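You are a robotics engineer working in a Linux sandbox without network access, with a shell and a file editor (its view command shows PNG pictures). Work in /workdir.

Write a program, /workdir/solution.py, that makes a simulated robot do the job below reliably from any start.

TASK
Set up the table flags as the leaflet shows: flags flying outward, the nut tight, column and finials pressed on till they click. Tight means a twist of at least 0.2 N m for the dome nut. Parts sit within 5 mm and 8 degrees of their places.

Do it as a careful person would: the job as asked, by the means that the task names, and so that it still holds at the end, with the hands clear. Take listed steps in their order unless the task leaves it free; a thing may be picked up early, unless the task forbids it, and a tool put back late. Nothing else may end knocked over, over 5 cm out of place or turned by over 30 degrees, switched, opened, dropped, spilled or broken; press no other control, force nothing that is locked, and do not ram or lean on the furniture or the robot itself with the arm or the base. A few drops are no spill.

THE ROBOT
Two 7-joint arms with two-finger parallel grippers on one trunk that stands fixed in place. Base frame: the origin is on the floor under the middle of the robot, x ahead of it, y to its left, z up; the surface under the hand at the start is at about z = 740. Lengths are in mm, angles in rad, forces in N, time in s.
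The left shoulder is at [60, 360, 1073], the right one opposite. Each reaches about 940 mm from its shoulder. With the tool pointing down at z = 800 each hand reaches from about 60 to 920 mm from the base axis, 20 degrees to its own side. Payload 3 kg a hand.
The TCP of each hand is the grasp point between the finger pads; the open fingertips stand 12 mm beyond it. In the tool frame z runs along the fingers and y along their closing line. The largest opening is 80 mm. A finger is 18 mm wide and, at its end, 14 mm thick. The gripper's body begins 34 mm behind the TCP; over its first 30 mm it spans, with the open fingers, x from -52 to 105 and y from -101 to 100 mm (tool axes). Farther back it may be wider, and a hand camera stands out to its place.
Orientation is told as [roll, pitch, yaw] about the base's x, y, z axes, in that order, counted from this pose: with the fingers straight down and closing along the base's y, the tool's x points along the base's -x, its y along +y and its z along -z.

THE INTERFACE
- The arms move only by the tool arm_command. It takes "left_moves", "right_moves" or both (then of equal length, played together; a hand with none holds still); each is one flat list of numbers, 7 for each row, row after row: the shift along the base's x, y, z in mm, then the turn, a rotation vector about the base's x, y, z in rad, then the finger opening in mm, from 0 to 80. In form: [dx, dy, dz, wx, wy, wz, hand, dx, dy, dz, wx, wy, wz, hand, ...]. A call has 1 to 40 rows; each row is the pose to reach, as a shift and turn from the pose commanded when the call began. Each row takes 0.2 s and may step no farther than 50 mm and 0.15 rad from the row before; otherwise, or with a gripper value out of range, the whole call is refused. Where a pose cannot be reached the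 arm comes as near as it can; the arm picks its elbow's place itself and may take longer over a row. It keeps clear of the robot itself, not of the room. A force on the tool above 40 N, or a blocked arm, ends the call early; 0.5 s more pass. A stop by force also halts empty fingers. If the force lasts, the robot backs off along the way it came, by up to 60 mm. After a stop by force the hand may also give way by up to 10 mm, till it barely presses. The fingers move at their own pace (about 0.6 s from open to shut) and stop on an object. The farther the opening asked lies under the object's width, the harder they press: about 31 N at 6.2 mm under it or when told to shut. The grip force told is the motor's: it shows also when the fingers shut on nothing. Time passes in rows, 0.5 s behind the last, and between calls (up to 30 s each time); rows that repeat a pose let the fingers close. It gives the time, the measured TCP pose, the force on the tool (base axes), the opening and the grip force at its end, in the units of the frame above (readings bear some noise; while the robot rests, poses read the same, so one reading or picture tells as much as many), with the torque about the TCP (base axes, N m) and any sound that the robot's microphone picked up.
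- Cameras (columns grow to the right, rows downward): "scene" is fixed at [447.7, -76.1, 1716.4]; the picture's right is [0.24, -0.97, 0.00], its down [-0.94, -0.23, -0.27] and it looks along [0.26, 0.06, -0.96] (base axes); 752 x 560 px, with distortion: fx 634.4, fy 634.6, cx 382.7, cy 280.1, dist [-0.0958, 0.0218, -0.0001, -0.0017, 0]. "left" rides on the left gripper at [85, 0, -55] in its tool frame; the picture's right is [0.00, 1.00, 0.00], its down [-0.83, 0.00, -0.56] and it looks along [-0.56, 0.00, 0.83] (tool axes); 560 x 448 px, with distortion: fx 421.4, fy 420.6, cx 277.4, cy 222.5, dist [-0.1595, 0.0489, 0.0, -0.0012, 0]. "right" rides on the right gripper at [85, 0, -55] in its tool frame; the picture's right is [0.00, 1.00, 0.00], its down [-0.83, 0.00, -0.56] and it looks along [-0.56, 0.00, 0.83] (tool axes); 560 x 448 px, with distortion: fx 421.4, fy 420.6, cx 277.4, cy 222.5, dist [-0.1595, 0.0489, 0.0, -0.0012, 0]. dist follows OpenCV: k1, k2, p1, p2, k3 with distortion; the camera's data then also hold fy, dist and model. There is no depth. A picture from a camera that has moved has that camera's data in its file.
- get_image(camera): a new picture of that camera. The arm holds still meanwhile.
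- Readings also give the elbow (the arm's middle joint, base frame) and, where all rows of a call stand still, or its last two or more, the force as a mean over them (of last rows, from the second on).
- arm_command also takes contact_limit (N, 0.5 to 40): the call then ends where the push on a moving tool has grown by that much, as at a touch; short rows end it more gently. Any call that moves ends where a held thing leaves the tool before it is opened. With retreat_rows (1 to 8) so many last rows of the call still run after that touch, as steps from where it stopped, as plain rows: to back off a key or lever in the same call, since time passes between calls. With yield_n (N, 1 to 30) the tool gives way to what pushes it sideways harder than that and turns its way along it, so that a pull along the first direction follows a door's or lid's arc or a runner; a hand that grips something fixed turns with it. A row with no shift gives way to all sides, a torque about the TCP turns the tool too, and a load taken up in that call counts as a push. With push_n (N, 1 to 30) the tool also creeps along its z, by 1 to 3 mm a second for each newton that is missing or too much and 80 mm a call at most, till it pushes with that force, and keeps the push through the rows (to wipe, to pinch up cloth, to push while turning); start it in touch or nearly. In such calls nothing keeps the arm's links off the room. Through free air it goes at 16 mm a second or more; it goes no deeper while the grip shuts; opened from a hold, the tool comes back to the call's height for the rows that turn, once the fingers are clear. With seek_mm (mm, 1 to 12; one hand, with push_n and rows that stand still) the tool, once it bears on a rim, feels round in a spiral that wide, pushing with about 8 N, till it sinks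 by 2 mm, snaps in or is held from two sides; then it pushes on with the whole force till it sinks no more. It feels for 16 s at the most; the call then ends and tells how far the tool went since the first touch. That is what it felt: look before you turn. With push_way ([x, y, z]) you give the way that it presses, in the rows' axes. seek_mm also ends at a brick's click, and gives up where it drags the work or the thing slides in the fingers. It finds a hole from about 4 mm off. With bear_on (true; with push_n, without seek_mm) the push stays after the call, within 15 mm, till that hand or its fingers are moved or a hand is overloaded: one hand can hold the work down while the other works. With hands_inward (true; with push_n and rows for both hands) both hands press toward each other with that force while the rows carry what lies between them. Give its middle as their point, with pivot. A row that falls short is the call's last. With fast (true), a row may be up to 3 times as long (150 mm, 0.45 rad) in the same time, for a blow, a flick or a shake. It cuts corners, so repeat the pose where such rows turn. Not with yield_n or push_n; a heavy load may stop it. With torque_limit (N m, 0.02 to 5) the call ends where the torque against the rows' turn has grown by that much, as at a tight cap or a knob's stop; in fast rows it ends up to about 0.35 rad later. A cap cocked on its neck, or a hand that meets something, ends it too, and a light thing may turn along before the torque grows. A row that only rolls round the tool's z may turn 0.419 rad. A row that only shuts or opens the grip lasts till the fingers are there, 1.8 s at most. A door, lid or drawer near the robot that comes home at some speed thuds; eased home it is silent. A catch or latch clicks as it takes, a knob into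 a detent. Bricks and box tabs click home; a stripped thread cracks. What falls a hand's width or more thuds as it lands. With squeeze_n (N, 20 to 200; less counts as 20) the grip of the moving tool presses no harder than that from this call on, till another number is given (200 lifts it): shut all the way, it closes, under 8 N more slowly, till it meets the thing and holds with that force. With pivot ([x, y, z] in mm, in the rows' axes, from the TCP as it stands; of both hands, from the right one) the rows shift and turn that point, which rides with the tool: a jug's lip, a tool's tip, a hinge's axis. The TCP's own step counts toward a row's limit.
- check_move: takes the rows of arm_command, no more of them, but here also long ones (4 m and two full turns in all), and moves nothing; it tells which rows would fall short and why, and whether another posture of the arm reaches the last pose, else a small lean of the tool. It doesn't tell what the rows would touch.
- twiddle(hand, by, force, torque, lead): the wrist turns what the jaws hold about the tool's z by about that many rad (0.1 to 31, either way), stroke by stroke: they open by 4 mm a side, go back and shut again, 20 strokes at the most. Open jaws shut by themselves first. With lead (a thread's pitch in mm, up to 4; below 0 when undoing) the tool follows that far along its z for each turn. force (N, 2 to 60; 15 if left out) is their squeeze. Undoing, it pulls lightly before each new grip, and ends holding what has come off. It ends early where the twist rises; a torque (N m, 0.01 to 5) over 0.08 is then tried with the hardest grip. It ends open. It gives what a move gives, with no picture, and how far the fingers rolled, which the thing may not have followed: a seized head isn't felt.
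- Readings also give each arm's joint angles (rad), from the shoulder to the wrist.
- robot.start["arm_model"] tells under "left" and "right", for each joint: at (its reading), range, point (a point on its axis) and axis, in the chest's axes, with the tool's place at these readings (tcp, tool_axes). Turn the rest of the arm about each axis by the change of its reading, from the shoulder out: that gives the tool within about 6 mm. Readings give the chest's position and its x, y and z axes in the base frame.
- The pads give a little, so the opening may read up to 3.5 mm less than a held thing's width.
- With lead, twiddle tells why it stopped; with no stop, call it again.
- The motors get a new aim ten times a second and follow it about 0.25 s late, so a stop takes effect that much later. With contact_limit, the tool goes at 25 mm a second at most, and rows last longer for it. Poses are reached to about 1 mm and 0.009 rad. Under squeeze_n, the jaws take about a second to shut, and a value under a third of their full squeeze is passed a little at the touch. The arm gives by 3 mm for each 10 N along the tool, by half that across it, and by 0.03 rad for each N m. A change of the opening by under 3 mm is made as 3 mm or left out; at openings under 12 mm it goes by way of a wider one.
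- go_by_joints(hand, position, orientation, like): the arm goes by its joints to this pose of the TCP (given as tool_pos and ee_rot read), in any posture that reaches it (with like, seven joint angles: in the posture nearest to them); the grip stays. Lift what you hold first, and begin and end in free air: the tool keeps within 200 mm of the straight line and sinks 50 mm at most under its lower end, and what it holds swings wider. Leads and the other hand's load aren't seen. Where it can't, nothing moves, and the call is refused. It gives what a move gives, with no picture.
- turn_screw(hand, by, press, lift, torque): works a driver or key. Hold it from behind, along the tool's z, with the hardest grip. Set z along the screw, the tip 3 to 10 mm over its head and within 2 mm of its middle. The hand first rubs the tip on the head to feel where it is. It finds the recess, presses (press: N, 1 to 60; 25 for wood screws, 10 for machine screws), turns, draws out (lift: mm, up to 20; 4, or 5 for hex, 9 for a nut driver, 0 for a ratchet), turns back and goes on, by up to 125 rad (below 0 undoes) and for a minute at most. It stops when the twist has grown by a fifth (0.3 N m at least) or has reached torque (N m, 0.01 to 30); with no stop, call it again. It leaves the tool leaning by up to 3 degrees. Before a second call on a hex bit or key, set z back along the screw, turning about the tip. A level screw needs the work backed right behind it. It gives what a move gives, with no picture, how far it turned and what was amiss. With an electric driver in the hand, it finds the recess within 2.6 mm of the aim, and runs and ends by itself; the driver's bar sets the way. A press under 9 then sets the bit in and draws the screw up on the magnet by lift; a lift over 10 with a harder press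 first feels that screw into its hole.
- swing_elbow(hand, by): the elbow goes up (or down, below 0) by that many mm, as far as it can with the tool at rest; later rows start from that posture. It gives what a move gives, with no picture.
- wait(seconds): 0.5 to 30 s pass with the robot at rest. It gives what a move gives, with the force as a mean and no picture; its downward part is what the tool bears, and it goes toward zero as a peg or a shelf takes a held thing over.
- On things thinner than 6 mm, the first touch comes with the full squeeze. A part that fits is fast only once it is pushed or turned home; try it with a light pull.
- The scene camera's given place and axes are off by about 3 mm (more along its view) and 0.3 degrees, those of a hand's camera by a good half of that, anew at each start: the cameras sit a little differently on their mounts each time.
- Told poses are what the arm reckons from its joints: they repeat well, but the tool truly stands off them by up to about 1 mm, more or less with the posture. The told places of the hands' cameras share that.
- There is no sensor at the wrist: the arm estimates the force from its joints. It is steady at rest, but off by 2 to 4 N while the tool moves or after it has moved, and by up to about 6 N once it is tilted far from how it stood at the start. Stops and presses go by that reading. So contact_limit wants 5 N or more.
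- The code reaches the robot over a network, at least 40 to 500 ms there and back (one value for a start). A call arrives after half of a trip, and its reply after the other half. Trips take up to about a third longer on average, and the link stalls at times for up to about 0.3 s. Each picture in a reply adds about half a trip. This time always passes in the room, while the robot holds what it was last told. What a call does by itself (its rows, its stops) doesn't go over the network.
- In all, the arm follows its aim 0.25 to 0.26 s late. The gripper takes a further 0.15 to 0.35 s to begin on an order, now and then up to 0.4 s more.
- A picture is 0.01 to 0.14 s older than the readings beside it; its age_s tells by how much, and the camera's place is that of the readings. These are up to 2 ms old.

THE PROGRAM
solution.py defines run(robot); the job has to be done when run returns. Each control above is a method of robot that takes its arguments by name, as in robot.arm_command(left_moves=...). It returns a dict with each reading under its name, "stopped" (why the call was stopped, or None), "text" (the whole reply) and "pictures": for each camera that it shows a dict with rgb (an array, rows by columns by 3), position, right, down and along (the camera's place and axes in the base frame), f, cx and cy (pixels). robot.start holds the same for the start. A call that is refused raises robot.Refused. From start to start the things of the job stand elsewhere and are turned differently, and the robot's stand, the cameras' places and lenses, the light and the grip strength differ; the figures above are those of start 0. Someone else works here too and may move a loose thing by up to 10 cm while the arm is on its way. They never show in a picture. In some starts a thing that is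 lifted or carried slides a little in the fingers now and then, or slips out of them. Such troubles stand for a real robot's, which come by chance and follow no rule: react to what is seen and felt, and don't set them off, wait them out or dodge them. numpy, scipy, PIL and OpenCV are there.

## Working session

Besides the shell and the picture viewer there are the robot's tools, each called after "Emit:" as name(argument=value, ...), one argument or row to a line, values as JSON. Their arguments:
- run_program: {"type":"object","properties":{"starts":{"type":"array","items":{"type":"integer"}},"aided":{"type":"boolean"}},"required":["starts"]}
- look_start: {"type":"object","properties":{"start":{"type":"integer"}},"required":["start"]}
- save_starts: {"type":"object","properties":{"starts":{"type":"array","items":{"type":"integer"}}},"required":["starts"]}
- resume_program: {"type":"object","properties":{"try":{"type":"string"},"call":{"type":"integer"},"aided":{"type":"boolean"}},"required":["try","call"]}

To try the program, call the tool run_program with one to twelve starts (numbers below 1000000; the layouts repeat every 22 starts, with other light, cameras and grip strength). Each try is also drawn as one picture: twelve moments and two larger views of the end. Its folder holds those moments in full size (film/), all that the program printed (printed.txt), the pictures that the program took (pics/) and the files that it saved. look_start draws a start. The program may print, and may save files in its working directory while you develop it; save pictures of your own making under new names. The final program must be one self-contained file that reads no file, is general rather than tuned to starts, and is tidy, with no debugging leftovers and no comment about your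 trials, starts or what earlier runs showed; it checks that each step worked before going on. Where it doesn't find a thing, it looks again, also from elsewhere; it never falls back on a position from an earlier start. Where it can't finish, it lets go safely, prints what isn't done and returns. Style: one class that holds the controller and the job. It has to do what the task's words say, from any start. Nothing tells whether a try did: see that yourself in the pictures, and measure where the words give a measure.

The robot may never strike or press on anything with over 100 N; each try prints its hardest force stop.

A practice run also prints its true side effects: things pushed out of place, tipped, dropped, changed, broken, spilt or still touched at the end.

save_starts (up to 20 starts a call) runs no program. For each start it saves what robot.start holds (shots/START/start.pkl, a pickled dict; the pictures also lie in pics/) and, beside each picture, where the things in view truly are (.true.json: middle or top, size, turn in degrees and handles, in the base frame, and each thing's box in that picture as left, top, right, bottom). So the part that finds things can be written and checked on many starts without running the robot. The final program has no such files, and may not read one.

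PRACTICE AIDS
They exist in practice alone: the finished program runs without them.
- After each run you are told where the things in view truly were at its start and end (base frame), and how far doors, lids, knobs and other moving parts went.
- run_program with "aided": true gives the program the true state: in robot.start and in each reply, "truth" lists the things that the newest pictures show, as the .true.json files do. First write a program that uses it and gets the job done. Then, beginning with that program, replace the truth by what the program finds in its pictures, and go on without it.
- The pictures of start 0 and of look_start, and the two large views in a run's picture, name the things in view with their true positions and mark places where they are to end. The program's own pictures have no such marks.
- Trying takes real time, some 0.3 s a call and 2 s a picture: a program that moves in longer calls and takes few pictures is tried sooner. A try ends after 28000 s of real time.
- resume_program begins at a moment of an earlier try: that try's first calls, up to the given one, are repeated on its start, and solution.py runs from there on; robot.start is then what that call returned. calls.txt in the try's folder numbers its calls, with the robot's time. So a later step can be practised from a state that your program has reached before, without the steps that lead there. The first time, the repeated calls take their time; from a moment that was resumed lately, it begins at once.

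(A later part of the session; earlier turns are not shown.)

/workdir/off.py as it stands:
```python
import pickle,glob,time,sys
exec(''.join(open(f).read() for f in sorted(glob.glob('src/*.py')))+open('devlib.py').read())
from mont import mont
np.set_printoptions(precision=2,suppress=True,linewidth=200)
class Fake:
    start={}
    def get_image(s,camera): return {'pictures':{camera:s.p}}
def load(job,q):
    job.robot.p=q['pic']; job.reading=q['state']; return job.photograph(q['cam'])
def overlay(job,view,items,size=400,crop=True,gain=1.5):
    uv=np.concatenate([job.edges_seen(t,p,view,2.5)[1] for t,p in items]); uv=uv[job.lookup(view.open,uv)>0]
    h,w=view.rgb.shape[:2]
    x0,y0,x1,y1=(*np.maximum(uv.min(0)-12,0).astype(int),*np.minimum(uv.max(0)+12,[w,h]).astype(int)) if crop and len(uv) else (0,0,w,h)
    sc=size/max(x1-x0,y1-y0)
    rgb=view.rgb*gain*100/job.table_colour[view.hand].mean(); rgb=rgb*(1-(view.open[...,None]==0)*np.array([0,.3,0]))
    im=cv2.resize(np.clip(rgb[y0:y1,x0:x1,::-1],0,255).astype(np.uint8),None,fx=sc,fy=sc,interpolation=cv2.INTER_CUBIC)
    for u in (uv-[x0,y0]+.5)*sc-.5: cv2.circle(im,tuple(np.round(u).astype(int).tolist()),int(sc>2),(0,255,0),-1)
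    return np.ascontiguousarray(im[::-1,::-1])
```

```bash
cd /workdir && cat src/f_look.py
```

```text
    # ------------------------------------------------------------------ keeping track

    def riders(self, thing):
        """The thing and all that stands on it."""
        return [thing] + [rider for t in self.known() if t.on is thing for rider in self.riders(t)]

    def move_to(self, thing, pose):
        """Notes a new pose of a thing, and so of all that stands on it."""
        if thing.pose is not None:
            for rider in self.riders(thing)[1:]:
                rider.pose = pose @ inv(thing.pose) @ rider.pose
        thing.pose = pose

    def lose(self, thing, how):
        """Notes that a thing has to be looked for anew, and returns the mishap."""
        if self.holding(thing):
            self.held[self.holding(thing)] = thing.grip = None
        thing.lost_at, thing.moves = thing.pose, 0
        if thing.kind != "base":
            thing.pose, thing.on, thing.fitted = None, None, False
        return Mishap(f"the {thing.name} {how}")

    def seat(self, thing):
        """The part that a thing is put on, and its pose there."""
        hand, base = thing.name.split()[0], self.things["base"]
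        if thing.kind == "pole":
            yoke = self.things["yoke"]
            flip = 180 * (yoke.pose[:3, 0] @ base.pose[:3, 0] * SIDE[hand] > 0)
            return yoke, yoke.pose @ turn(z=flip) @ POLE_SEAT
        if thing.kind in ("flag", "finial"):
            pole = self.things[hand + " pole"]
            outward = heading(-SIDE[hand] * base.pose[:3, 0] @ pole.pose[:3, :3])
            return pole, pole.pose @ turn(z=outward) @ shift(z=COLLAR_TOP if thing.kind == "flag" else POLE_SHOULDER)
        return base, base.pose @ BASE_SEATS[thing.kind]

    def storage(self, thing):
        """The pose of a pole, a flag or the sign in the holder that it comes in."""
        hand = "left" if thing.kind == "sign" else thing.name.split()[0]
        places = {"pole": HOLDER_SOCKET[hand], "flag": HOLDER_PIN[hand], "sign": HOLDER_SLOT}
        return self.things[hand + " holder"].pose @ places[thing.kind]

    def due(self):
        """The part that is to be fitted next, or None."""
        return next((self.things[name] for name in STEPS if not self.things[name].fitted), None)

    def settle(self, thing, views, pose):
        """The score and the corrected pose of a thing that should be about there."""
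        if thing.kind == "pole" and pose[2, 2] > 0.9:
            frame, near, freedom = pose @ shift(z=15), grid(rx=(4, 0.2), ry=(4, 0.2)), (0.7, 0.7, 0.001, 3, 3, 0.001)
        elif thing.kind == "flag" and pose[2, 2] > 0.9:
            frame, near, freedom = pose, grid(x=(4, 1), y=(4, 1), rz=(20, 1)), ON_TABLE
        else:
            frame, freedom = shift(*carry(pose, thing.middle)), ON_TABLE
            swing = 0 if thing.period == 1 and pose[2, 2] > 0.9 else min(8, 200 / thing.radius)
            near = grid(x=(5, 0.7), y=(5, 0.7), rz=(swing, swing / 4 or 1))
        start = self.best_nearby(thing, pose, views, frame, near)[1] @ inv(pose)
        parts = [(thing, start @ pose)] + [(t, start @ pose @ inv(thing.pose) @ t.pose) for t in self.known()
                                           if t.on is thing and t.kind in ("column", "yoke")]
        pose = self.fit(parts, views, start @ frame, freedom) @ start @ pose
        return self.judge(thing, pose, views), pose

    def accept(self, thing, score, pose):
        """Notes the pose of a thing if its score is good enough, and tells whether it is."""
        thing.score = score
        if score > thing.enough:
            self.move_to(thing, pose)
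            if self.holding(thing):
                thing.grip = inv(self.tool[self.holding(thing)]) @ pose
        return score > thing.enough

    def refresh(self, thing, views):
        """Corrects the pose of a thing, and tells whether the views show it."""
        return self.accept(thing, *self.settle(thing, views, thing.pose))

    def refit_grip(self, hand, thing, views):
        """Measures how the held thing sits in the fingers, and tells whether it has slid."""
        tool, grasp = self.tool[hand], inv(thing.taken)
        views = [Record(**{**vars(view), "tool": tool, "pose": tool @ self.mount[hand]}) for view in views]
        firm = tool @ thing.taken
        frame = firm @ shift(*carry(grasp, [0, 0, 5.5])) @ turn(z=heading(grasp[:, 1]) - 90)
        swivel = 8 if thing.kind == "flag" else 0.01
        sag = np.clip(carry(inv(frame) @ firm, thing.middle)[0], -16, 16)
        sunk = frame @ shift(z=-8) @ turn(y=sag) @ inv(frame) @ firm
        score, slid = self.hunt(thing, sunk, views, frame, (0.8, 0.1, 10, 0.2, 10 + abs(sag) / 2, swivel), 3)
        firm = self.best_nearby(thing, firm, views, frame, grid(rz=(swivel, 0.3)))[1]
        firm = self.fit([(thing, firm)], views, frame, (0.3, 0.2, 0.3, 0.5, 0.5, 0.3)) @ firm
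        thing.score = self.judge(thing, firm, views)
        has_slid = score > thing.score + 0.1
        thing.grip = inv(tool) @ (slid if has_slid else firm)
        if has_slid:
            thing.taken, thing.score = thing.grip, score
        self.set_tool(hand, tool)
        return has_slid

    def sweep(self):
        """Views of the whole table from both hands, each time from somewhat different places."""
        views = []
        nearer, aside = ((0, 0), (40, -60), (0, 70))[self.sweeps % 3]
        self.sweeps += 1
        for hand in HANDS:
            taken = []
            for x, y, lean, yaw in SURVEY:
                place = shift(x + np.sign(lean) * nearer, (y + aside) * SIDE[hand], 1090)
                self.travel(hand, place @ turn(y=lean) @ turn(z=yaw) @ DOWN)
                self.set_fingers(hand, 80)
                taken.append(self.photograph(hand))
            if hand not in self.table_colour:
                self.calibrate(hand, taken)
            views += taken
        return views

    def level_camera(self, hand, views):
        """Finds the camera's tilt about the pads from how its views disagree about the base and the holders."""
        def landing(view, mount, point):
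            """Where a point seen in the view comes to lie, at its height, with another mount."""
            eye = view.tool @ mount
            ray = carry(eye @ inv(view.pose), point) - eye[:3, 3]
            return (eye[:3, 3] + ray * (point[2] - eye[2, 3]) / ray[2])[:2]

        views, axes = [view for view in views if view.hand == hand], MOUNT[:3, :2]
        mounts = [self.mount[hand]] + [turn(*axis) @ self.mount[hand] for axis in axes.T]
        rows = [np.c_[np.zeros(2), np.eye(2)]]
        for thing in (self.things[name] for name in ("base", "left holder", "right holder")):
            found = [(view, *self.settle(thing, [view], thing.pose)) for view in views
                     if self.lookup(view.open, self.project(view, carry(thing.pose, thing.points))).mean() > 0.6]
            places = np.array([[landing(view, mount, carry(pose, [0, 0, 14])) for mount in mounts]
                               for view, score, pose in found if score > 0.4])
            if len(places):
                rows += [place.T for place in places - places.mean(0)]
        rows = np.concatenate(rows)
        tilt = np.linalg.lstsq(rows[:, 1:] - rows[:, :1], -rows[:, 0], rcond=None)[0]
        self.mount[hand] = turn(*axes @ tilt) @ self.mount[hand]
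        for view in views:
            view.pose = view.tool @ self.mount[hand]

    def views_of(self, point, distance, but=()):
        """Up to two views of a point, each from another side, by the hand that holds something if there is one."""
        options, views = [], []
        for hand in [hand for hand in HANDS if self.held[hand]] or HANDS:
            load = self.held[hand]
            points = self.obstacles([load])
            for yaw, lean, farther in product(range(0, 360, 30), (-15, 0, 15, 30), (0, 60, 120)):
                tool = turn(z=yaw) @ turn(y=lean) @ DOWN
                tool = shift(*point - carry(tool @ MOUNT, (distance + farther) * np.array([0, -0.12, 1]))) @ tool
                cost = self.strain(hand, tool) + abs(lean) / 20 + farther / 15
                cost += max(0, 50 - self.inland(tool[:3, 3])) / 5 if load else 0
                if cost < np.inf and self.clearance(hand, tool, 80, points, load and (load.boxes, load.grip)) > 15 \
                        and self.in_sight(Record(hand=hand, tool=tool, pose=tool @ MOUNT), point[None], [load, *but])[0]:
                    options.append((cost, hand, yaw, tool))
        while options and len(views) < 2:
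            _, hand, yaw, tool = min(options, key=first)
            self.travel(hand, tool)
            if not self.held[hand]:
                self.set_fingers(hand, 80)
            views.append(self.photograph(hand))
            options = [option for option in options if option[1] == hand and abs(wrap(option[2] - yaw)) >= 90]
        return views

    def locate(self, thing, views):
        """Finds a thing anywhere in the views, standing as it came, and tells whether it did."""
        hand = thing.name.split()[0]
        guesses, found = [] if thing.pose is None else [thing.pose], []
        if thing.kind in ("pole", "sign"):
            guesses.append(self.storage(thing))
        elif thing.kind == "leaflet":
            found = self.search(thing, views, around=shift(1200) @ turn(z=-90), reach=500, swing=35)
        elif thing.kind == "flag":
            found = self.search(thing, views, shift(z=12))
        elif thing.kind != "holder":
            found = self.search(thing, views)
        elif thing.pose is None:
            pin = self.things[hand + " flag"].pose
            guesses.append(self.best_nearby(thing, pin @ inv(HOLDER_PIN[hand]), views, pin, grid(rz=(30, 1)))[1])
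        else:
            found = self.search(thing, views, around=thing.pose, reach=130, swing=30)
        return self.accept(thing, *best_of(found + [self.settle(thing, views, pose) for pose in guesses]))

    def find_again(self, thing, views):
        """Finds a lost part, on its seat or wherever and however it lies, and tells whether it did."""
        seated = self.settle(thing, views, self.seat(thing)[1]) if thing is self.due() else (0, None)
        found = self.search_fallen(thing, views, around=thing.lost_at, reach=200)
        if thing.kind in ("pole", "flag", "sign"):
            found.append(self.settle(thing, views, self.storage(thing)))
        if best_of(found + [seated])[0] < 1.5 * thing.enough:
            found += self.search_fallen(thing, views)
        score, pose = best_of(found)
        if seated[0] > max(score, 1.5 * thing.enough):
            thing.on, thing.fitted = self.seat(thing)[0], True
            return self.accept(thing, *seated)
        if pose is not None and (pose[2, 2] < 0.99 or thing.kind in TIP_SPOTS):
            thing.pose = pose
            close = self.views_of(carry(pose, thing.middle), 120 + thing.radius, [thing])
            thing.pose, views = None, close if len(close) > 1 else views + close
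            found = self.search_fallen(thing, views, LEANS if thing.kind in TIP_SPOTS else (), [pose],
                                       around=pose @ shift(*thing.middle), reach=thing.radius)
            score, pose = best_of(found)
        if score and thing.period == 1:
            pose = pose @ turn(z=heading(pose[2]))
        return self.accept(thing, 1.3 * score, pose)

    def refresh_stand(self, views):
        """Corrects the poses of the fitted parts, from the bottom up."""
        for thing in (self.things[name] for name in STEPS):
            if thing.fitted:
                thing.pose = self.seat(thing)[1]
                if thing.kind not in ("column", "nut"):
                    self.refresh(thing, views)

    def look_at_stand(self):
        """Looks at the base from close by, and corrects its pose and those of the parts on it."""
        base = self.things["base"]
        top = max(carry(t.pose, t.points)[:, 2].max() for t in self.riders(base)) - TABLE
        views = self.views_of(carry(base.pose, 0.45 * top * UP), 200 + 0.5 * top, self.riders(base))
        if not self.locate(base, views):
            raise self.lose(base, "is not to be seen")
        self.refresh_stand(views)

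    def locate_all(self, kinds, views):
        """Locates the loose things of these kinds; parts that have gone are noted as lost."""
        for kind, thing in product(kinds, self.things.values()):
            if thing.kind != kind or thing.fitted or (kind in RESTS and thing.lost_at is not None):
                continue
            was_known = kind in RESTS and thing.pose is not None
            if was_known and self.refresh(thing, views) and thing.score > 1.6 * thing.enough:
                continue
            if was_known:
                self.lose(thing, "is not where it was")
            elif not self.locate(thing, views) and (thing.pose is None or kind == "base"):
                raise Mishap(f"the {thing.name} is not to be seen")

    def survey(self):
        """Looks over the table and finds everything."""
        views = self.sweep()
        if self.site is None:
            self.measure_table(views)
            self.locate_all(("leaflet", "base", "flag", "holder"), views)
            for hand in HANDS:
                self.level_camera(hand, views)
        self.locate_all(("leaflet", "base"), views)
        self.refresh_stand(views)
        self.locate_all(("holder", "flag", "pole", "sign", "yoke", "finial", "nut", "column"), views)
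        for thing in self.things.values():
            if thing.pose is None and not self.find_again(thing, views):
                raise Mishap(f"the {thing.name} is not to be seen")
            thing.lost_at = None
```

```bash
cd /workdir && cat src/c_vision.py; cat devlib.py devrun.py xdrop.py q1.py lg.sh
```

```text
    # ---------------------------------------------------------------- pictures

    def photograph(self, hand):
        """A view from the hand's camera, with the pose of the tool that it was taken from."""
        picture = self.robot.get_image(camera=hand)["pictures"][hand]
        told = shift(*picture["position"])
        told[:3, :3] = Rotation.from_matrix(np.c_[picture["right"], picture["down"], picture["along"]]).as_matrix()
        tool = told @ inv(MOUNT)
        self.offset[hand] = tool[:3, 3] - self.reading[hand + "_tool_pos"]
        self.set_tool(hand, tool)
        view = Record(hand=hand, tool=tool, pose=tool @ self.mount[hand], rgb=picture["rgb"].astype(np.float32),
                      focal=np.array([picture["f"], picture.get("fy", picture["f"])]),
                      centre=np.array([picture["cx"], picture["cy"]]), dist=picture.get("dist", np.zeros(5)),
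                      width=self.reading[hand + "_width"])
        if hand in self.table_colour:
            self.develop(view)
        return view

    @staticmethod
    def project(view, points, camera=None):
        camera = view.pose if camera is None else camera
        local = (points - camera[:3, 3]) @ camera[:3, :3]
        x, y = (np.clip(local[..., i] / np.maximum(local[..., 2], 1), -3, 3) for i in (0, 1))
        k1, k2, p1, p2, k3 = view.dist
        r = x * x + y * y
        gain = 1 + r * (k1 + r * (k2 + r * k3)) + 2 * (p1 * y + p2 * x)
        return np.stack([x * gain + p2 * r, y * gain + p1 * r], -1) * view.focal + view.centre

    @staticmethod
    def lookup(image, pixels):
        """The image's values at the nearest pixels."""
        height, width = image.shape[:2]
        pixels = (pixels + 0.5).astype(int)
        return image[pixels[..., 1].clip(0, height - 1), pixels[..., 0].clip(0, width - 1)]

    @staticmethod
    def profiles(image, pixels, normals, reach):
        """The image's slope across edges, every half pixel."""
        steps = np.arange(-reach - 1, reach + 1.1, 0.5)
        values = 0
        for aside in (-1.5, 0, 1.5):
            at = (pixels + aside * normals[:, ::-1] * [-1, 1])[:, None] + normals[:, None] * steps[:, None]
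            values = values + cv2.remap(image, at.astype(np.float32), None, cv2.INTER_CUBIC,
                                        borderMode=cv2.BORDER_REPLICATE) / 3
        return steps[1:-1], values[:, 2:] - values[:, :-2]

    def calibrate(self, hand, views):
        """Finds how the camera sits from the open pads in its pictures, and its colour cast from the table."""
        spans = np.repeat(PAD_EDGES[:, 1] - PAD_EDGES[:, 0], 12, 0)
        points = np.repeat(PAD_EDGES[:, 0], 12, 0) + spans * np.tile(np.linspace(0, 1, 12), 4)[:, None]
        points, spans = np.r_[points, points * [1, -1, 1]], np.r_[spans, spans * [-1, 1, -1]]
        grey = cv2.GaussianBlur(np.mean([np.sqrt(v.rgb.mean(2) + 10) for v in views], 0), (0, 0), 0.8)
        lens = views[0]
        ways = self.project(lens, points + 0.01 * spans, MOUNT) - self.project(lens, points, MOUNT)
        normals = unit(ways[:, ::-1] * [1, -1])
        shifts = grid(x=(6, 0.5), y=(6, 0.5), z=(6, 0.5))[:, :3]
        pixels = self.project(lens, points - shifts[:, None], MOUNT)
        contrast = self.lookup(grey, pixels + 2 * normals) - self.lookup(grey, pixels - 2 * normals)
        mount = shift(*shifts[np.tanh(contrast / 2).mean(1).argmax()]) @ MOUNT
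        free = np.eye(6)[[0, 1, 2, 5]]
        for _ in range(5):
            pixels = self.project(lens, points, mount)
            steps, slopes = self.profiles(grey, pixels, normals, 3)
            peaks = np.maximum(slopes - 0.6 * slopes.max(1, keepdims=True), 0) + 1e-9
            misses = (peaks * steps).sum(1) / peaks.sum(1)
            weights = slopes.max(1).clip(0, 0.6) / np.sqrt(0.3 + np.abs(misses))
            effect = np.stack([((self.project(lens, points, mount @ m) - pixels) * normals).sum(1) * 10
                               for m in motion(0.1 * free)], 1)
            mount = mount @ motion(np.linalg.lstsq(effect * weights[:, None], misses * weights, rcond=None)[0] @ free)
        self.mount[hand] = mount
        samples = []
        for view in views:
            view.pose = view.tool @ mount
            pixels = self.project(view, grid(x=(170, 8), y=(340, 8))[:, :3] + [690, 20, TABLE])
            samples.append(self.lookup(view.rgb, pixels)[self.lookup(self.open_area(view), pixels) > 0])
        self.table_colour[hand] = np.median(np.concatenate(samples), 0)
        for view in views:
            self.develop(view)

    def measure_table(self, views):
        """Finds the table's front edge and its right end, beyond which the floor shows."""
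        def edge(line, across):
            return line[np.cumsum(self.colour_shares([("table", across[:, :3])], SAME, views, line) - 0.4).argmin()]
        front = edge(grid(x=(130, 2))[:, :3] + [550, 80, TABLE], grid(y=(250, 10)))[0]
        self.corner = np.array([front, edge(grid(y=(250, 2))[:, :3] + [front + 30, -300, TABLE], grid(x=(20, 4)))[1]])

    def inland(self, points):
        """How far the points are from the table's edges, seen from above."""
        return (points[..., :2] - self.corner).min(-1)

    def table_places(self, step):
        places = grid(x=(340, step), y=(480, step))[:, :3] + [810, 0, TABLE]
        return places[self.inland(places) > -step]

    def open_area(self, view):
        """The mask of the picture without its rim and the fingers."""
        mask = np.zeros(view.rgb.shape[:2], np.uint8)
        mask[1:-1, 1:-1] = 1
        for low, high in self.finger_boxes(view.width):
            pixels = self.project(view, carry(view.tool, list(product(*zip(low, high)))))
            cv2.fillConvexPoly(mask, cv2.convexHull(np.round(pixels).astype(np.int32)), 0)
        return cv2.erode(mask, np.ones((5, 5), np.uint8))

    def develop(self, view):
        """Adds to a view its maps of colours and of edge directions."""
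        rgb = view.rgb * (100 / self.table_colour[view.hand]).astype(np.float32)
        view.open = self.open_area(view)
        red, green, blue = cv2.split(np.log(cv2.GaussianBlur(rgb, (0, 0), 1.2) + 4))
        warm, yellow, light = red - green, green - blue, green - np.log(104)
        tint = warm + yellow
        grey = (tint > -0.55) & (tint < -0.19)
        masks = {"grey": grey, "silver": grey & (light > -0.15), "blue": tint < -0.55,
                 "red": warm > 0.42, "gold": (yellow > 0.33) & (warm < 0.35), "pale": (tint > -0.4) & (tint < -0.07),
                 "beech": (tint > 0.1) & (warm < 0.3) & (yellow < 0.33), "table": (tint > -0.14) & (light > -0.6)}
        view.colours = {name: mask * view.open for name, mask in masks.items()}
        view.tones = cv2.GaussianBlur(np.sqrt(rgb + 10), (0, 0), 0.8) @ TONES
        dx, dy = (cv2.Sobel(view.tones, -1, *order, scale=0.125) for order in ((1, 0), (0, 1)))
        xx, xy, yy = (dx * dx).sum(2), (dx * dy).sum(2), (dy * dy).sum(2)
        view.edges = cv2.GaussianBlur(np.dstack([xx - yy, 2 * xy]) / (xx + yy + FAINT ** 2)[..., None], (0, 0), 0.8)
        view.edges = (view.edges[..., 0] + 1j * view.edges[..., 1]) * view.open

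    def shrunk(self, view, times):
        """A coarser copy of a view."""
        rgb = cv2.resize(view.rgb, None, fx=1 / times, fy=1 / times, interpolation=cv2.INTER_AREA)
        view = Record(**{**vars(view), "rgb": rgb, "focal": view.focal / times, "centre": (view.centre + 0.5) / times - 0.5})
        self.develop(view)
        return view

    # ----------------------------------------------------------- finding things

    def in_sight(self, view, points, things):
        """Which points of these things no other known thing hides."""
        result = np.ones(len(points), bool)
        eye = view.pose[:3, 3]
        rays = unit(points - eye)
        for other in self.known(but=things):
            pose = view.tool @ other.grip if other is self.held[view.hand] else other.pose
            near = norm(np.cross(rays, carry(pose, other.middle) - eye), axis=1) < other.radius
            if near.any():
                back = inv(pose)
                result[near] &= ~self.hidden(other.solids, carry(back, points[near]), carry(back, eye))
        return result

    def edges_seen(self, thing, pose, view, gap):
        """The thing's visible edge points, about gap pixels apart, their pixels, normals there and weights."""
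        eye = carry(inv(pose), view.pose[:3, 3])
        points, ways, weights = self.outline(thing.solids, eye, gap * norm(eye - thing.middle) / view.focal[0])
        ahead, points = carry(pose, points + 0.1 * ways), carry(pose, points)
        keep = self.in_sight(view, points, [thing])
        pixels = self.project(view, points[keep])
        normals = unit((self.project(view, ahead[keep]) - pixels)[:, ::-1] * [1, -1])
        return points[keep], pixels, normals, weights[keep]

    def facing(self, thing, pose, views):
        """The views that have the thing in their picture."""
        points = carry(pose, thing.points[::7])
        return [view for view in views if self.lookup(view.open, self.project(view, points)).any()]

    def edge_scores(self, thing, pose, views, moves=SAME[None]):
        """How well the pictures show the thing's edges after each of the small moves, from 0 to 1."""
        total, count = np.zeros(len(moves)), 3
        for view in self.facing(thing, pose, views):
            points, _, normals, weights = self.edges_seen(thing, pose, view, np.clip(thing.radius / 12, 3, 12))
            pixels = self.project(view, carry(moves, points))
            total += (self.lookup(view.edges, pixels) @ (weights * (normals @ [1, -1j]) ** 2)).real
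            count = count + self.lookup(view.open, pixels) @ weights
        return total / count

    def colour_shares(self, marks, pose, views, shifts=np.zeros((1, 3))):
        """Which share of the marks has its colour in the pictures after each of the shifts."""
        total, count = np.zeros(len(shifts)), 0.25 * sum(len(points) for _, points in marks)
        for (colour, points), view in product(marks, views):
            pixels = self.project(view, carry(pose, points) + shifts[:, None])
            total += self.lookup(view.colours[colour], pixels).sum(1)
            count = count + self.lookup(view.open, pixels).sum(1)
        return total / count

    def judge(self, thing, pose, views):
        """How well edges and colours together show the thing at this pose, from 0 to 1."""
        hits, count = 1, 2
        mirrors_room = thing.kind == "pole" and pose[2, 2] > 0.9
        for (colour, points), view in product(thing.marks[:1] if mirrors_room else thing.marks, views):
            points = carry(pose, points)
            pixels = self.project(view, points[self.in_sight(view, points, [thing])])
            hits += self.lookup(view.colours[colour], pixels).sum()
            count += self.lookup(view.open, pixels).sum()
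        return self.edge_scores(thing, pose, views)[0] * min(1, 0.3 + 1.4 * hits / count)

    def match(self, view, pixels, normals, width):
        """How far the picture's edges are from the pixels, within about that width, and how far to trust it."""
        steps, slopes = self.profiles(view.tones, pixels, normals, int(2.5 * width + 1))
        slopes = norm(slopes, axis=2)
        before, at, after = slopes[:, :-2], slopes[:, 1:-1], slopes[:, 2:]
        peak = (at >= before) & (at > after)
        misses = steps[1:-1] + 0.25 * peak * (before - after) / np.minimum(before - 2 * at + after, -1e-6)
        trust = peak * at ** 2 / (at ** 2 + FAINT ** 2) * np.exp(-0.5 * (misses / width) ** 2)
        return (trust * misses).sum(1) / (trust.sum(1) + 1e-9), trust.max(1)

    def fit(self, things, views, frame, freedom, widths=(3, 2, 1.5, 1, 1, 1)):
        """The move that lays the things, given with their poses, on the edges in the pictures.

        The freedom tells how far they may be off along and about the axes of the frame.
        """
        six = np.zeros(6)
        pairs = [(thing, pose, view) for thing, pose in things for view in self.facing(thing, pose, views)]
        for width in widths:
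            move = frame @ motion(six) @ inv(frame)
            nudges = frame @ motion(six + 0.02 * np.eye(6)) @ inv(frame) @ inv(move)
            stiffness = np.diag(1 / np.square(freedom))
            pull = -stiffness @ six
            for thing, pose, view in pairs:
                seen = self.edges_seen(thing, move @ pose, view, 3)
                points, pixels, normals, weights = (a[self.lookup(view.open, seen[1]) > 0] for a in seen)
                if not len(points):
                    continue
                misses, trust = self.match(view, pixels, normals, width)
                weights = weights * trust
                effect = ((self.project(view, carry(nudges, points)) - pixels) * normals).sum(2) / 0.02
                stiffness += effect * weights @ effect.T
                pull += effect @ (weights * misses)
            six += np.linalg.solve(stiffness, pull)
        return frame @ motion(six) @ inv(frame)

    def best_nearby(self, thing, pose, views, frame, sixes):
        """The best edge score and pose among small motions along and about the axes of the frame."""
        moves = frame @ motion(sixes) @ inv(frame)
        scores = self.edge_scores(thing, pose, views, moves) - 0.005 * norm(sixes, axis=1)
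        return scores.max(), moves[scores.argmax()] @ pose

    def hunt(self, thing, pose, views, frame, reach, times, count=10):
        """The best score and pose within a wide reach along and about the axes of the frame, from coarse views on."""
        coarse = [self.shrunk(view, times) for view in views]
        shares = np.random.default_rng(0).uniform(-1, 1, (1000 * count, 6))
        scores = self.edge_scores(thing, pose, coarse, frame @ motion(shares * reach) @ inv(frame))
        found = []
        for _ in range(count):
            best = shares[scores.argmax()]
            scores[norm((shares - best) * np.greater(reach, 1), axis=1) < 0.3] = -1
            near = frame @ motion(best * reach)
            guess = near @ inv(frame) @ pose
            guess = self.fit([(thing, guess)], coarse, near, np.divide(reach, 2), (2, 1.5, 1)) @ guess
            guess = self.fit([(thing, guess)], views, near, np.divide(reach, 2)) @ guess
            found.append((self.judge(thing, guess, views), guess))
        return max(found, key=first)

    def likely_poses(self, thing, views, rest, places, yaws):
        """Rows of score, x, y, z and yaw where the thing, resting so, has its colour and its surroundings don't."""
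        colour, marks = thing.marks[0]
        extent = carry(rest, thing.points)
        low, high = extent.min(0) - [8, 8, 0], extent.max(0) + [8, 8, 0]
        level = max(carry(rest, marks)[:, 2].min() - 5, low[2]) if thing.radius < 50 else low[2]
        ring = [(*(low + (high - low) * [i / 3, j / 3, 0])[:2], level)
                for i, j in product(range(4), repeat=2) if i * j % 3 == 0]
        places = places[self.colour_shares([(colour, [marks.mean(0)])], rest, views, places) > 0.4]
        for other in self.known(but=[thing]):
            places = places[self.gaps_to(other, places + (low[2] + 5) * UP) > 2]
        rows = []
        for yaw in yaws:
            scores = (self.colour_shares(thing.marks, turn(z=yaw) @ rest, views, places)
                      - 0.7 * self.colour_shares([(colour, ring)], turn(z=yaw), views, places))
            rows.append(np.c_[scores, places, np.full(len(places), yaw)])
        rows = np.concatenate(rows)
        return rows[rows[:, 0] > rows[:, 0].max(initial=0) - 0.25]

    def scan(self, thing, views, rest, around=SAME, reach=np.inf, swing=180):
        """Rough scores and poses of a thing that rests so somewhere on the table."""
        step = 3 if thing.kind == "pole" else np.clip(thing.radius / 12, 3, 8)
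        places = self.table_places(step)
        places = places[(norm((places - around[:3, 3])[:, :2], axis=1) < reach) & (places[:, 0] < 950 + thing.radius)]
        rest = shift(*-carry(rest, thing.marks[0][1].mean(0))[:2]) @ rest
        notch = np.degrees(step / norm(carry(rest, thing.points)[:, :2], axis=1).max())
        half = min(swing, thing.period / 2 if abs(rest[2, 2]) > 0.99 else 180)
        rows = self.likely_poses(thing, views, rest, places, heading(around[:, 0]) + np.arange(-half, half, notch))
        fine = min(0.4 * step, 1.8)
        near = grid(x=(1.6 * step, fine), y=(1.6 * step, fine), rz=(min(half, 1.2 * notch), notch * fine / step))
        found = []
        while len(rows) and len(found) < (12 if thing.radius > 50 else 60):
            _, *place, yaw = rows[rows[:, 0].argmax()]
            found.append(self.best_nearby(thing, shift(*place) @ turn(z=yaw) @ rest, views, shift(*place), near))
            rows = rows[(norm(rows[:, 1:4] - place, axis=1) > 2.1 * step) | (np.abs(wrap(rows[:, 4] - yaw)) > 1.5 * notch)]
        return sorted(found, key=first, reverse=True)

    def search(self, thing, views, rest=SAME, **limits):
        """The best scores and poses of a thing that rests so somewhere on the table."""
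        poses = [self.fit([(thing, pose)], views, shift(*pose[:3, 3]), ON_TABLE) @ pose
                 for _, pose in self.scan(thing, views, rest, **limits)[:3]]
        return [(self.judge(thing, pose, views), pose) for pose in poses]

    def has_room(self, thing, pose):
        """Whether a thing could be at this pose without running through the table or other things."""
        points = carry(pose, thing.points[::5])
        return points[:, 2].min() > TABLE - 3 and all((self.gaps_to(other, points) < 0.5).mean() < 0.25
                                                      for other in self.known(but=[thing]) if other.kind != "leaflet")

    def search_fallen(self, thing, views, leans=(), guesses=(), **limits):
        """The best scores and poses of a thing that may stand, lie or lean on the table or on other things."""
        rough, found = [(1, pose) for pose in guesses], []
        for (roll, pitch), lift in product([*RESTS[thing.kind], *leans], (0, 12, 18)):
            rest = turn(x=roll) @ turn(z=pitch * np.sign(roll))
            rest = shift(z=lift - carry(rest, thing.points)[:, 2].min()) @ rest
            rough += [hit for hit in self.scan(thing, views, rest, **limits)[:9] if self.has_room(thing, hit[1])][:3]
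        for _, pose in sorted(rough, key=first, reverse=True)[:12]:
            pose = self.fit([(thing, pose)], views, shift(*pose[:3, 3]), ON_TABLE) @ pose
            found.append((self.judge(thing, pose, views), pose))
        reach, times = ((8, 8, 12, 20, 20, 8), 3) if thing.kind in ("flag", "sign") else ((3, 3, 6, 15, 15, 6), 1)
        for _, pose in sorted(found, key=first, reverse=True)[:3]:
            score, pose = self.hunt(thing, pose, views, shift(*carry(pose, thing.middle)), reach, times, 4)
            found.append((0.88 * score * self.has_room(thing, pose), pose))
        return found
# development only: true poses from the aids
def true_poses(truth):
    out = {}
    names = {'flag stand base': ('base', (0, 0, 16)), 'two socket yoke': ('yoke', (0, 0, 20.3)), 'flag pole': ('pole', (0, 0, 95)),
             'blue flag': ('left flag', (55, 0, 37.5)), 'red flag': ('right flag', (55, 0, 37.5)), 'welcome sign': ('sign', (0, 0, 18)),
             'square column': ('column', (0, 0, 33)), 'dome nut': ('nut', (0, 0, 10)), 'spear finial': ('finial', (0, 0, 15.3)),
             'flag holder': ('holder', (0, 0, 23.3))}
    seen = set()
    for t in truth or []:
        if t['name'] in names and (t['name'], tuple(t['centre'])) not in seen:
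            seen.add((t['name'], tuple(t['centre'])))
            n, c = names[t['name']]
            out.setdefault(n, []).append(shift(*t['centre']) @ turn(z=t['yaw']) @ inv(shift(*c)))
    return out
def true_of(tp, name, near=None):
    c = tp.get(name) or tp.get(name.split()[-1]) or []
    if not c: return None
    if near is not None: return min(c, key=lambda p: norm(p[:3, 3] - near[:3, 3]))
    return max(c, key=lambda p: p[1, 3] * SIDE.get(name.split()[0], 1))
CENTRES = dict(base=(0,0,16), yoke=(0,0,20.3), pole=(0,0,95), flag=(55,0,37.5), sign=(0,0,18), column=(0,0,33), nut=(0,0,10), finial=(0,0,15.3), holder=(0,0,23.3))

import pickle, time, traceback
np.set_printoptions(precision=1, suppress=True, linewidth=200)
class Spy:
    def __init__(s, robot):
        s.r = robot; s.start = robot.start; s.Refused = robot.Refused; s.n = 0; s.truth = robot.start.get('truth')
    def __getattr__(s, name):
        def call(**k):
            s.n += 1; r = getattr(s.r, name)(**k); s.last = r
            if 'truth' in r and name == 'get_image': s.truth = r['truth']
            ex = [x[:170] for x in r['text'].split('\n') if name != 'get_image' and not x.startswith(('left_', 'right_', 'chest', 'time', 'left joints', 'right joints', 'stops so far'))]
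            if ex: log('   !', s.n, ex)
            return r
        return call
LOG = open('log.txt', 'w')
def log(*a): print(*a, file=LOG, flush=True)
_print = print
def print(*a, **k):
    _print(*a, **k)
    if not k: log('PRINT', *a)
def brief(a):
    if isinstance(a, Record): return getattr(a, 'name', None) or (f"plan({a.hand},{a.cost:.1f},tilt {np.degrees(np.arccos(np.clip(-a.grasp[2,2],-1,1))):.0f})" if hasattr(a, 'grasp') else 'rec')
    if isinstance(a, np.ndarray) and a.shape == (4, 4): return f"{a[:3,3]}/{heading(a[:,0]):.0f}"
    if isinstance(a, (list, tuple)): return '[' + ','.join(brief(x) for x in a[:2]) + ']'
    if isinstance(a, float): return f'{a:.2f}'
    return str(a)[:40]
class Dev(FlagStandJob):
    pics = []; tag = ''
    def photograph(self, hand):
        v = super().photograph(hand)
        self.pics.append(dict(tag=self.tag, cam=hand, pic=self.robot.last['pictures'][hand], truth=self.robot.last.get('truth'), call=self.robot.n,
                              state={k: x for k, x in self.reading.items() if k not in ('pictures', 'truth', 'arm_model')},
                              poses={n: t.pose for n, t in self.things.items()}, held=self.held[hand] and self.held[hand].name))
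        v.n = len(self.pics) - 1
        return v
    def errors(self, things):
        tp = true_poses(self.robot.truth); out = []
        for t in things:
            if t.pose is None or t.kind == 'leaflet': continue
            c = np.array(CENTRES[t.kind]); T = true_of(tp, t.name, t.pose)
            if T is not None and norm(carry(t.pose, c) - carry(T, c)) < 150:
                p = max(t.period, 1e-3); out.append(f"{t.name} s={t.score:.2f} err {carry(t.pose, c) - carry(T, c)} {(heading(t.pose[:,0]) - heading(T[:,0]) + p / 2) % p - p / 2:.1f}")
        return out
def traced(name, after):
    f = getattr(FlagStandJob, name)
    def g(self, *a, **k):
        head = f"[{self.robot.n} p{len(self.pics)} t{self.reading['time']:.0f}] {name}({', '.join(map(brief, a))})"
        if not after: log(head); self.tag = name + ' ' + ' '.join(brief(x) for x in a if isinstance(x, Record))
        t = time.process_time(); r = f(self, *a, **k); t = time.process_time() - t
        if after:
            h = a[0] if a and isinstance(a[0], str) and a[0] in HANDS else None
            log('   ', head, '->', brief(r), f'{t:.1f}s' if t > 1 else '', *self.errors([x for x in a if isinstance(x, Record) and hasattr(x, 'kind')] if name.startswith(('re','loc','find')) else []),
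                *([self.reading[h + '_force'], self.reading[h + '_moment'][2], self.reading[h + '_width'], self.reading[h + '_gripper_force'], self.tool[h][:3, 3]] if h else []))
        return r
    setattr(Dev, name, g)
for n in 'sweep survey pick put_down set_aside install insert place_base screw_on let_go look_at_stand hold_out withdraw straighten lay_down tighten views_of'.split():
    if hasattr(FlagStandJob, n): traced(n, False)
for n in 'refresh refit_grip refit_seat locate find_again feel lower press roll line_up choose_site set_fingers'.split():
    if hasattr(FlagStandJob, n): traced(n, True)
def run(robot):
    job = Dev(Spy(robot))
    try: job.run()
    except Exception as e: log(traceback.format_exc()); print('FAILED', repr(e))
    finally:
        log('cpu', time.process_time()); pickle.dump(job.pics, open('pics.pkl', 'wb'))

# experiment: let go of chosen parts on the way
_send = Dev.send
def dropping(self, hand, poses, **o):
    t = self.held[hand]
    if not hasattr(self, 'drops'):
        self.rng = np.random.default_rng(int(self.robot.start['left_tool_pos'][0] * 10) + SEED); k = self.rng.permutation(KINDS)[:COUNT]
        self.drops = {(self.rng.choice(HANDS) + ' ' + n if n in ('pole', 'flag', 'finial') else n): self.rng.uniform(0, 1) ** 2 * 250 + 25 for n in k}; self.gone = Counter(); log('DROPS', self.drops)
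    if t and t.name in self.drops and not o and len(poses) > 2:
        last = self.tool[hand]
        for i, p in enumerate(poses):
            self.gone[t.name] += norm((p - last)[:3, 3]); last = p
            if self.gone[t.name] > self.drops[t.name]:
                del self.drops[t.name]; _send(self, hand, poses[:i + 1]); log('DROP', t.name, carry(t.pose, t.middle))
                self.robot.arm_command(**{hand + '_moves': [0] * 6 + [min(80, self.reading[hand + '_width'] + 20)]})
                return _send(self, hand, [self.tool[hand]] * 3)
    return _send(self, hand, poses, **o)
Dev.send = dropping
from ov import *
d='runs/030_start118'; job,P,V=setup(d); v=at(job,P,18,0); job.corner=np.array([501.,-300]); job.site=shift(690,-12,740)@turn(z=-105)
t=job.things['column']; print(t.pose); pts=job.obstacles([t]); W=[load(job,P[i]) for i in (18,19)]
print(job.settle(t,W,t.pose)[0])
n=0
for h in HANDS:
  R=[]
  for c,g in job.side_grasps(t,True):
    for s in job.spins(t):
        T=t.pose@s@g
        if T[2,2]<-0.5 and job.strain(h,T)<np.inf: R.append((round(job.clearance(h,T,36,pts)),round(job.strain(h,T)),round(job.arm_gap(h,T,pts)),T[:3,3].round(),T[:3,2].round(2)))
  print(h,len(R),*sorted(R,key=first)[-4:],sep='\n')
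#!/bin/bash
# lg.sh RUNPREFIX [from-pattern] [extra exclude]
grep -v "set_fingers\|locate\|stopped in row${3:+\\|$3}" runs/$1*/log.txt | cut -c1-190 | awk "/${2:-.}/{f=1} f"
```

```bash
cd /workdir && ./lg.sh 034_start21 "pick\\\\(right pole" | grep -v refresh | head -90; cat ov.py
```

```text
from off import *
# usage: ov.py RUN ids [names] : overlays with the poses as they stood at the next picture
def setup(d):
    P=pickle.load(open(d+'/pics.pkl','rb')); f=Fake(); f.start=P[0]['state']; job=FlagStandJob(f)
    V=[load(job,q) for q in P[:8]]
    for h in HANDS: job.calibrate(h,[v for v in V if v.hand==h])
    return job,P,V
def at(job,P,i,nxt=1):
    q=P[i]; v=load(job,q); n=P[min(max(i+nxt,8),len(P)-1)]
    for k,t in job.things.items(): t.pose=(q if k in(q['held'],n['held']) else n)['poses'][k]
    return v
if __name__=='__main__':
    d=glob.glob('runs/'+sys.argv[1]+'*')[-1]; job,P,V=setup(d); ims=[]
    for x in eval(sys.argv[2]):
        i,names=(x,None) if isinstance(x,int) else (x[0],x[1:])
        v=at(job,P,i); im=overlay(job,v,[(t,t.pose) for t in job.known() if not names or t.name in names],int(sys.argv[4]),bool(names),1.3)
        cv2.putText(im,f"{i} {P[i]['tag']}",(4,14),0,.5,(0,255,255)); ims.append(im)
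    mont(ims,int(sys.argv[3]),'v/a.png')awk: cmd. line:1: error: unbalanced (: /pick\\(right pole/
```

```bash
cd /workdir && ./lg.sh 034_start21 "^.44[0-9] p" | head -70
```

```text
[443 p64 t996] let_go(right, 16, [569.7  49.7 798.4]/-90)
    [446 p65 t999] refresh(right pole, [rec]) -> True  right pole s=0.51 err [ 0.6 -1.6 -0.6] 0.3
[446 p65 t999] hold_out(right pole)
[446 p65 t999] pick(right pole, plan(left,8.6,tilt 90))
    [451 p66 t1012] refresh(right pole, [rec]) -> True  right pole s=0.56 err [ 0.4 -0.4 -0.6] -0.2
    [451 p66 t1012] feel(left, [571.4  76.6 773.2]/91, 10, 4) -> False  [0.2, -1.1, -1.5] -0.04 23.0 0.1 [571.9  76.6 773.8]
    [453 p67 t1015] refresh(right pole, [rec,rec]) -> True  right pole s=0.57 err [ 0.2 -0.4 -0.6] -0.3
    [453 p67 t1015] feel(left, [571.2  77.3 753.2]/91, 10, 4) -> False  [0.2, -0.6, -1.3] 0.09 23.0 0.1 [571.1  77.4 752.8]
    [455 p67 t1019] feel(left, [571.   77.5 788.8]/91, 20, 3) -> False  [-0.2, -0.1, -2.1] -0.09 12.0 27.3 [570.9  77.8 788.8]
[458 p67 t1033] install(right pole)
[458 p67 t1033] pick(right pole, plan(right,0.9,tilt 0))
PRINT the right arm has no free way
[460 p67 t1044] install(right pole)
[460 p67 t1044] pick(right pole, plan(right,0.9,tilt 0))
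PRINT the right arm has no free way
[461 p67 t1055] install(right pole)
[461 p67 t1055] pick(right pole, plan(right,0.9,tilt 0))
PRINT the right arm has no free way
[463 p67 t1072] lay_down(left)
    [464 p67 t1073] feel(left, [ 557.6   -1.  1013.7]/90, 8, 4) -> False  [-0.8, 0.4, -1.1] 0.1 12.0 27.2 [ 558.7   -0.6 1014. ]
    [465 p67 t1080] feel(left, [558.7  -0.6 894. ]/90, 8, 4) -> False  [-1.4, 0.2, -0.5] 0.03 12.0 27.1 [557.9  -0.6 894.5]
    [466 p67 t1087] feel(left, [557.9  -0.6 774.5]/90, 8, 4) -> False  [-1.3, 0.0, -0.5] -0.05 12.0 27.4 [558.   -0.2 774.1]
    [467 p67 t1094] feel(left, [558.   -0.2 654.1]/90, 8, 4) -> True  [-0.9, -0.7, -1.1] 0.01 12.2 27.3 [558.7  -1.4 752.6]
[468 p67 t1096] let_go(left, 28.20, [558.7  -1.4 802.6]/90)
PRINT the right pole had to be laid down
[470 p67 t1100] survey()
[470 p67 t1100] sweep()
    [495 p75 t1160] refresh(yoke, [rec,rec]) -> True  yoke s=0.68 err [ 0.3 -0.5 -0.7] -0.4
    [495 p75 t1160] refresh(left pole, [rec,rec]) -> True  left pole s=0.45 err [-0.2 -0.5 -0.8] -0.4
    [495 p75 t1160] refresh(left flag, [rec,rec]) -> True  left flag s=0.77 err [-0.1 -0.6  0.5] 0.4
    [495 p75 t1160] refresh(right flag, [rec,rec]) -> True  right flag s=0.68 err [-0.6 -1.8  0.5] -0.6
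    [495 p75 t1160] refresh(sign, [rec,rec]) -> True  sign s=0.70 err [-0.4 -0.7 -0. ] 0.3
    [495 p75 t1160] refresh(left finial, [rec,rec]) -> True  left finial s=0.48 err [-0.2 -0.9  0.3] -0.0
    [495 p75 t1160] refresh(right finial, [rec,rec]) -> True  right finial s=0.46 err [-0.  -1.3  0.3] 0.4
[495 p75 t1160] views_of([559.4  -2.4 746.5], 214.85, [right pole])
    [495 p75 t1160] find_again(right pole, [rec,rec]) -> True 56.2s right pole s=0.66 err [-0.7 -1.2 -0.6] -0.1
[499 p77 t1203] hold_out(right pole)
[499 p77 t1203] pick(right pole, plan(left,0.7,tilt 90))
    [505 p78 t1233] refresh(right pole, [rec]) -> True  right pole s=0.59 err [-0.5 -0.  -0.6] -0.4
    [505 p78 t1233] feel(left, [560.5  -2.  773.2]/91, 10, 4) -> False  [-0.8, -1.1, -0.6] -0.01 23.0 0.1 [560.1  -1.6 773.1]
    [507 p79 t1235] refresh(right pole, [rec,rec]) -> True  right pole s=0.61 err [-0.6 -0.2 -0.6] -0.5
    [507 p79 t1235] feel(left, [560.4  -1.4 753.2]/91, 10, 4) -> False  [0.1, 0.2, -0.5] 0.1 23.0 0.1 [561.   -1.9 753.5]
    [509 p79 t1239] feel(left, [560.9  -1.9 789.6]/91, 20, 3) -> False  [0.0, -0.6, -1.8] 0.13 12.2 27.1 [560.4  -1.2 789.6]
[512 p79 t1253] install(right pole)
[512 p79 t1253] pick(right pole, plan(right,0.9,tilt 0))
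PRINT the right arm has no free way
[514 p79 t1264] install(right pole)
[514 p79 t1264] pick(right pole, plan(right,0.9,tilt 0))
PRINT the right arm has no free way
[516 p79 t1279] lay_down(left)
    [517 p79 t1280] feel(left, [ 558.4   -0.2 1013.9]/90, 8, 4) -> False  [0.5, -0.2, -0.6] 0.05 12.2 27.1 [ 558.5   -0.5 1014.2]
    [518 p79 t1287] feel(left, [558.5  -0.5 894.2]/90, 8, 4) -> False  [-0.4, 0.4, -1.2] -0.03 12.2 26.8 [558.2  -0.9 894.5]
    [519 p79 t1294] feel(left, [558.2  -0.9 774.5]/90, 8, 4) -> False  [-1.4, 0.4, -1.2] 0.12 12.2 27.6 [558.8  -0.7 774.2]
    [520 p79 t1301] feel(left, [558.8  -0.7 654.2]/90, 8, 4) -> True  [-1.6, -0.3, -0.5] 0.01 12.2 26.7 [558.6  -0.7 753.7]
[521 p79 t1303] let_go(left, 28.20, [558.6  -0.7 803.7]/90)
PRINT the right pole had to be laid down
PRINT Not done: the right pole is not fitted, the left flag is not fitted, the right flag is not fitted, the left finial is not fitted, the right finial is not fitted, the sign is not fitted
cpu 395.80338263
```

```bash
cd /workdir && grep -n -B8 -A6 "arm was stopped" runs/034_start118/log.txt | cut -c1-260
```

```text
268-    [314 p48 t736] feel(left, [795.5 166.6 937.1]/168, 10, 4) -> False  [0.1, -0.6, -0.3] 0.06 21.8 0.0 [795.9 166.3 936.1]
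269-    [316 p49 t738] refresh(left pole, [rec,rec]) -> True  left pole s=0.56 err [-0.7 -0.3 -0. ] 0.1
270-    [316 p49 t738] feel(left, [798.9 166.3 917.4]/168, 10, 4) -> False  [1.1, -2.0, 0.4] 0.11 21.8 0.1 [798.1 166.7 918.4]
271-    [317 p49 t740] set_fingers(left, 0) -> None  [1.1, -2.0, 0.1] 0.13 5.3 38.8 [798.1 166.7 918.4]
272-PRINT the left pole slipped out of the fingers
273-[319 p49 t745] survey()
274-[319 p49 t745] sweep()
275-   ! 320 ['stopped in row 1 (left hand): the held thing left the tool; the commanded pose is now the measured one']
276:PRINT the left arm was stopped on its way
277-[320 p49 t746] survey()
278-[320 p49 t746] sweep()
279-    [321 p49 t749] set_fingers(left, 80) -> None  [1.0, -0.6, -1.1] 0.0 80.1 0.0 [ 509.8  300.  1090. ]
280-    [324 p50 t754] set_fingers(left, 80) -> None  [0.3, 0.0, -1.1] -0.05 80.1 0.0 [ 510.1   69.7 1089.8]
281-    [327 p51 t765] set_fingers(left, 80) -> None  [0.8, -1.1, -0.4] 0.15 80.1 0.1 [ 790.3   71.  1089.1]
282-    [329 p52 t768] set_fingers(left, 80) -> None  [1.3, -1.5, 0.0] 0.15 80.1 0.0 [ 789.5  269.4 1090.7]
```

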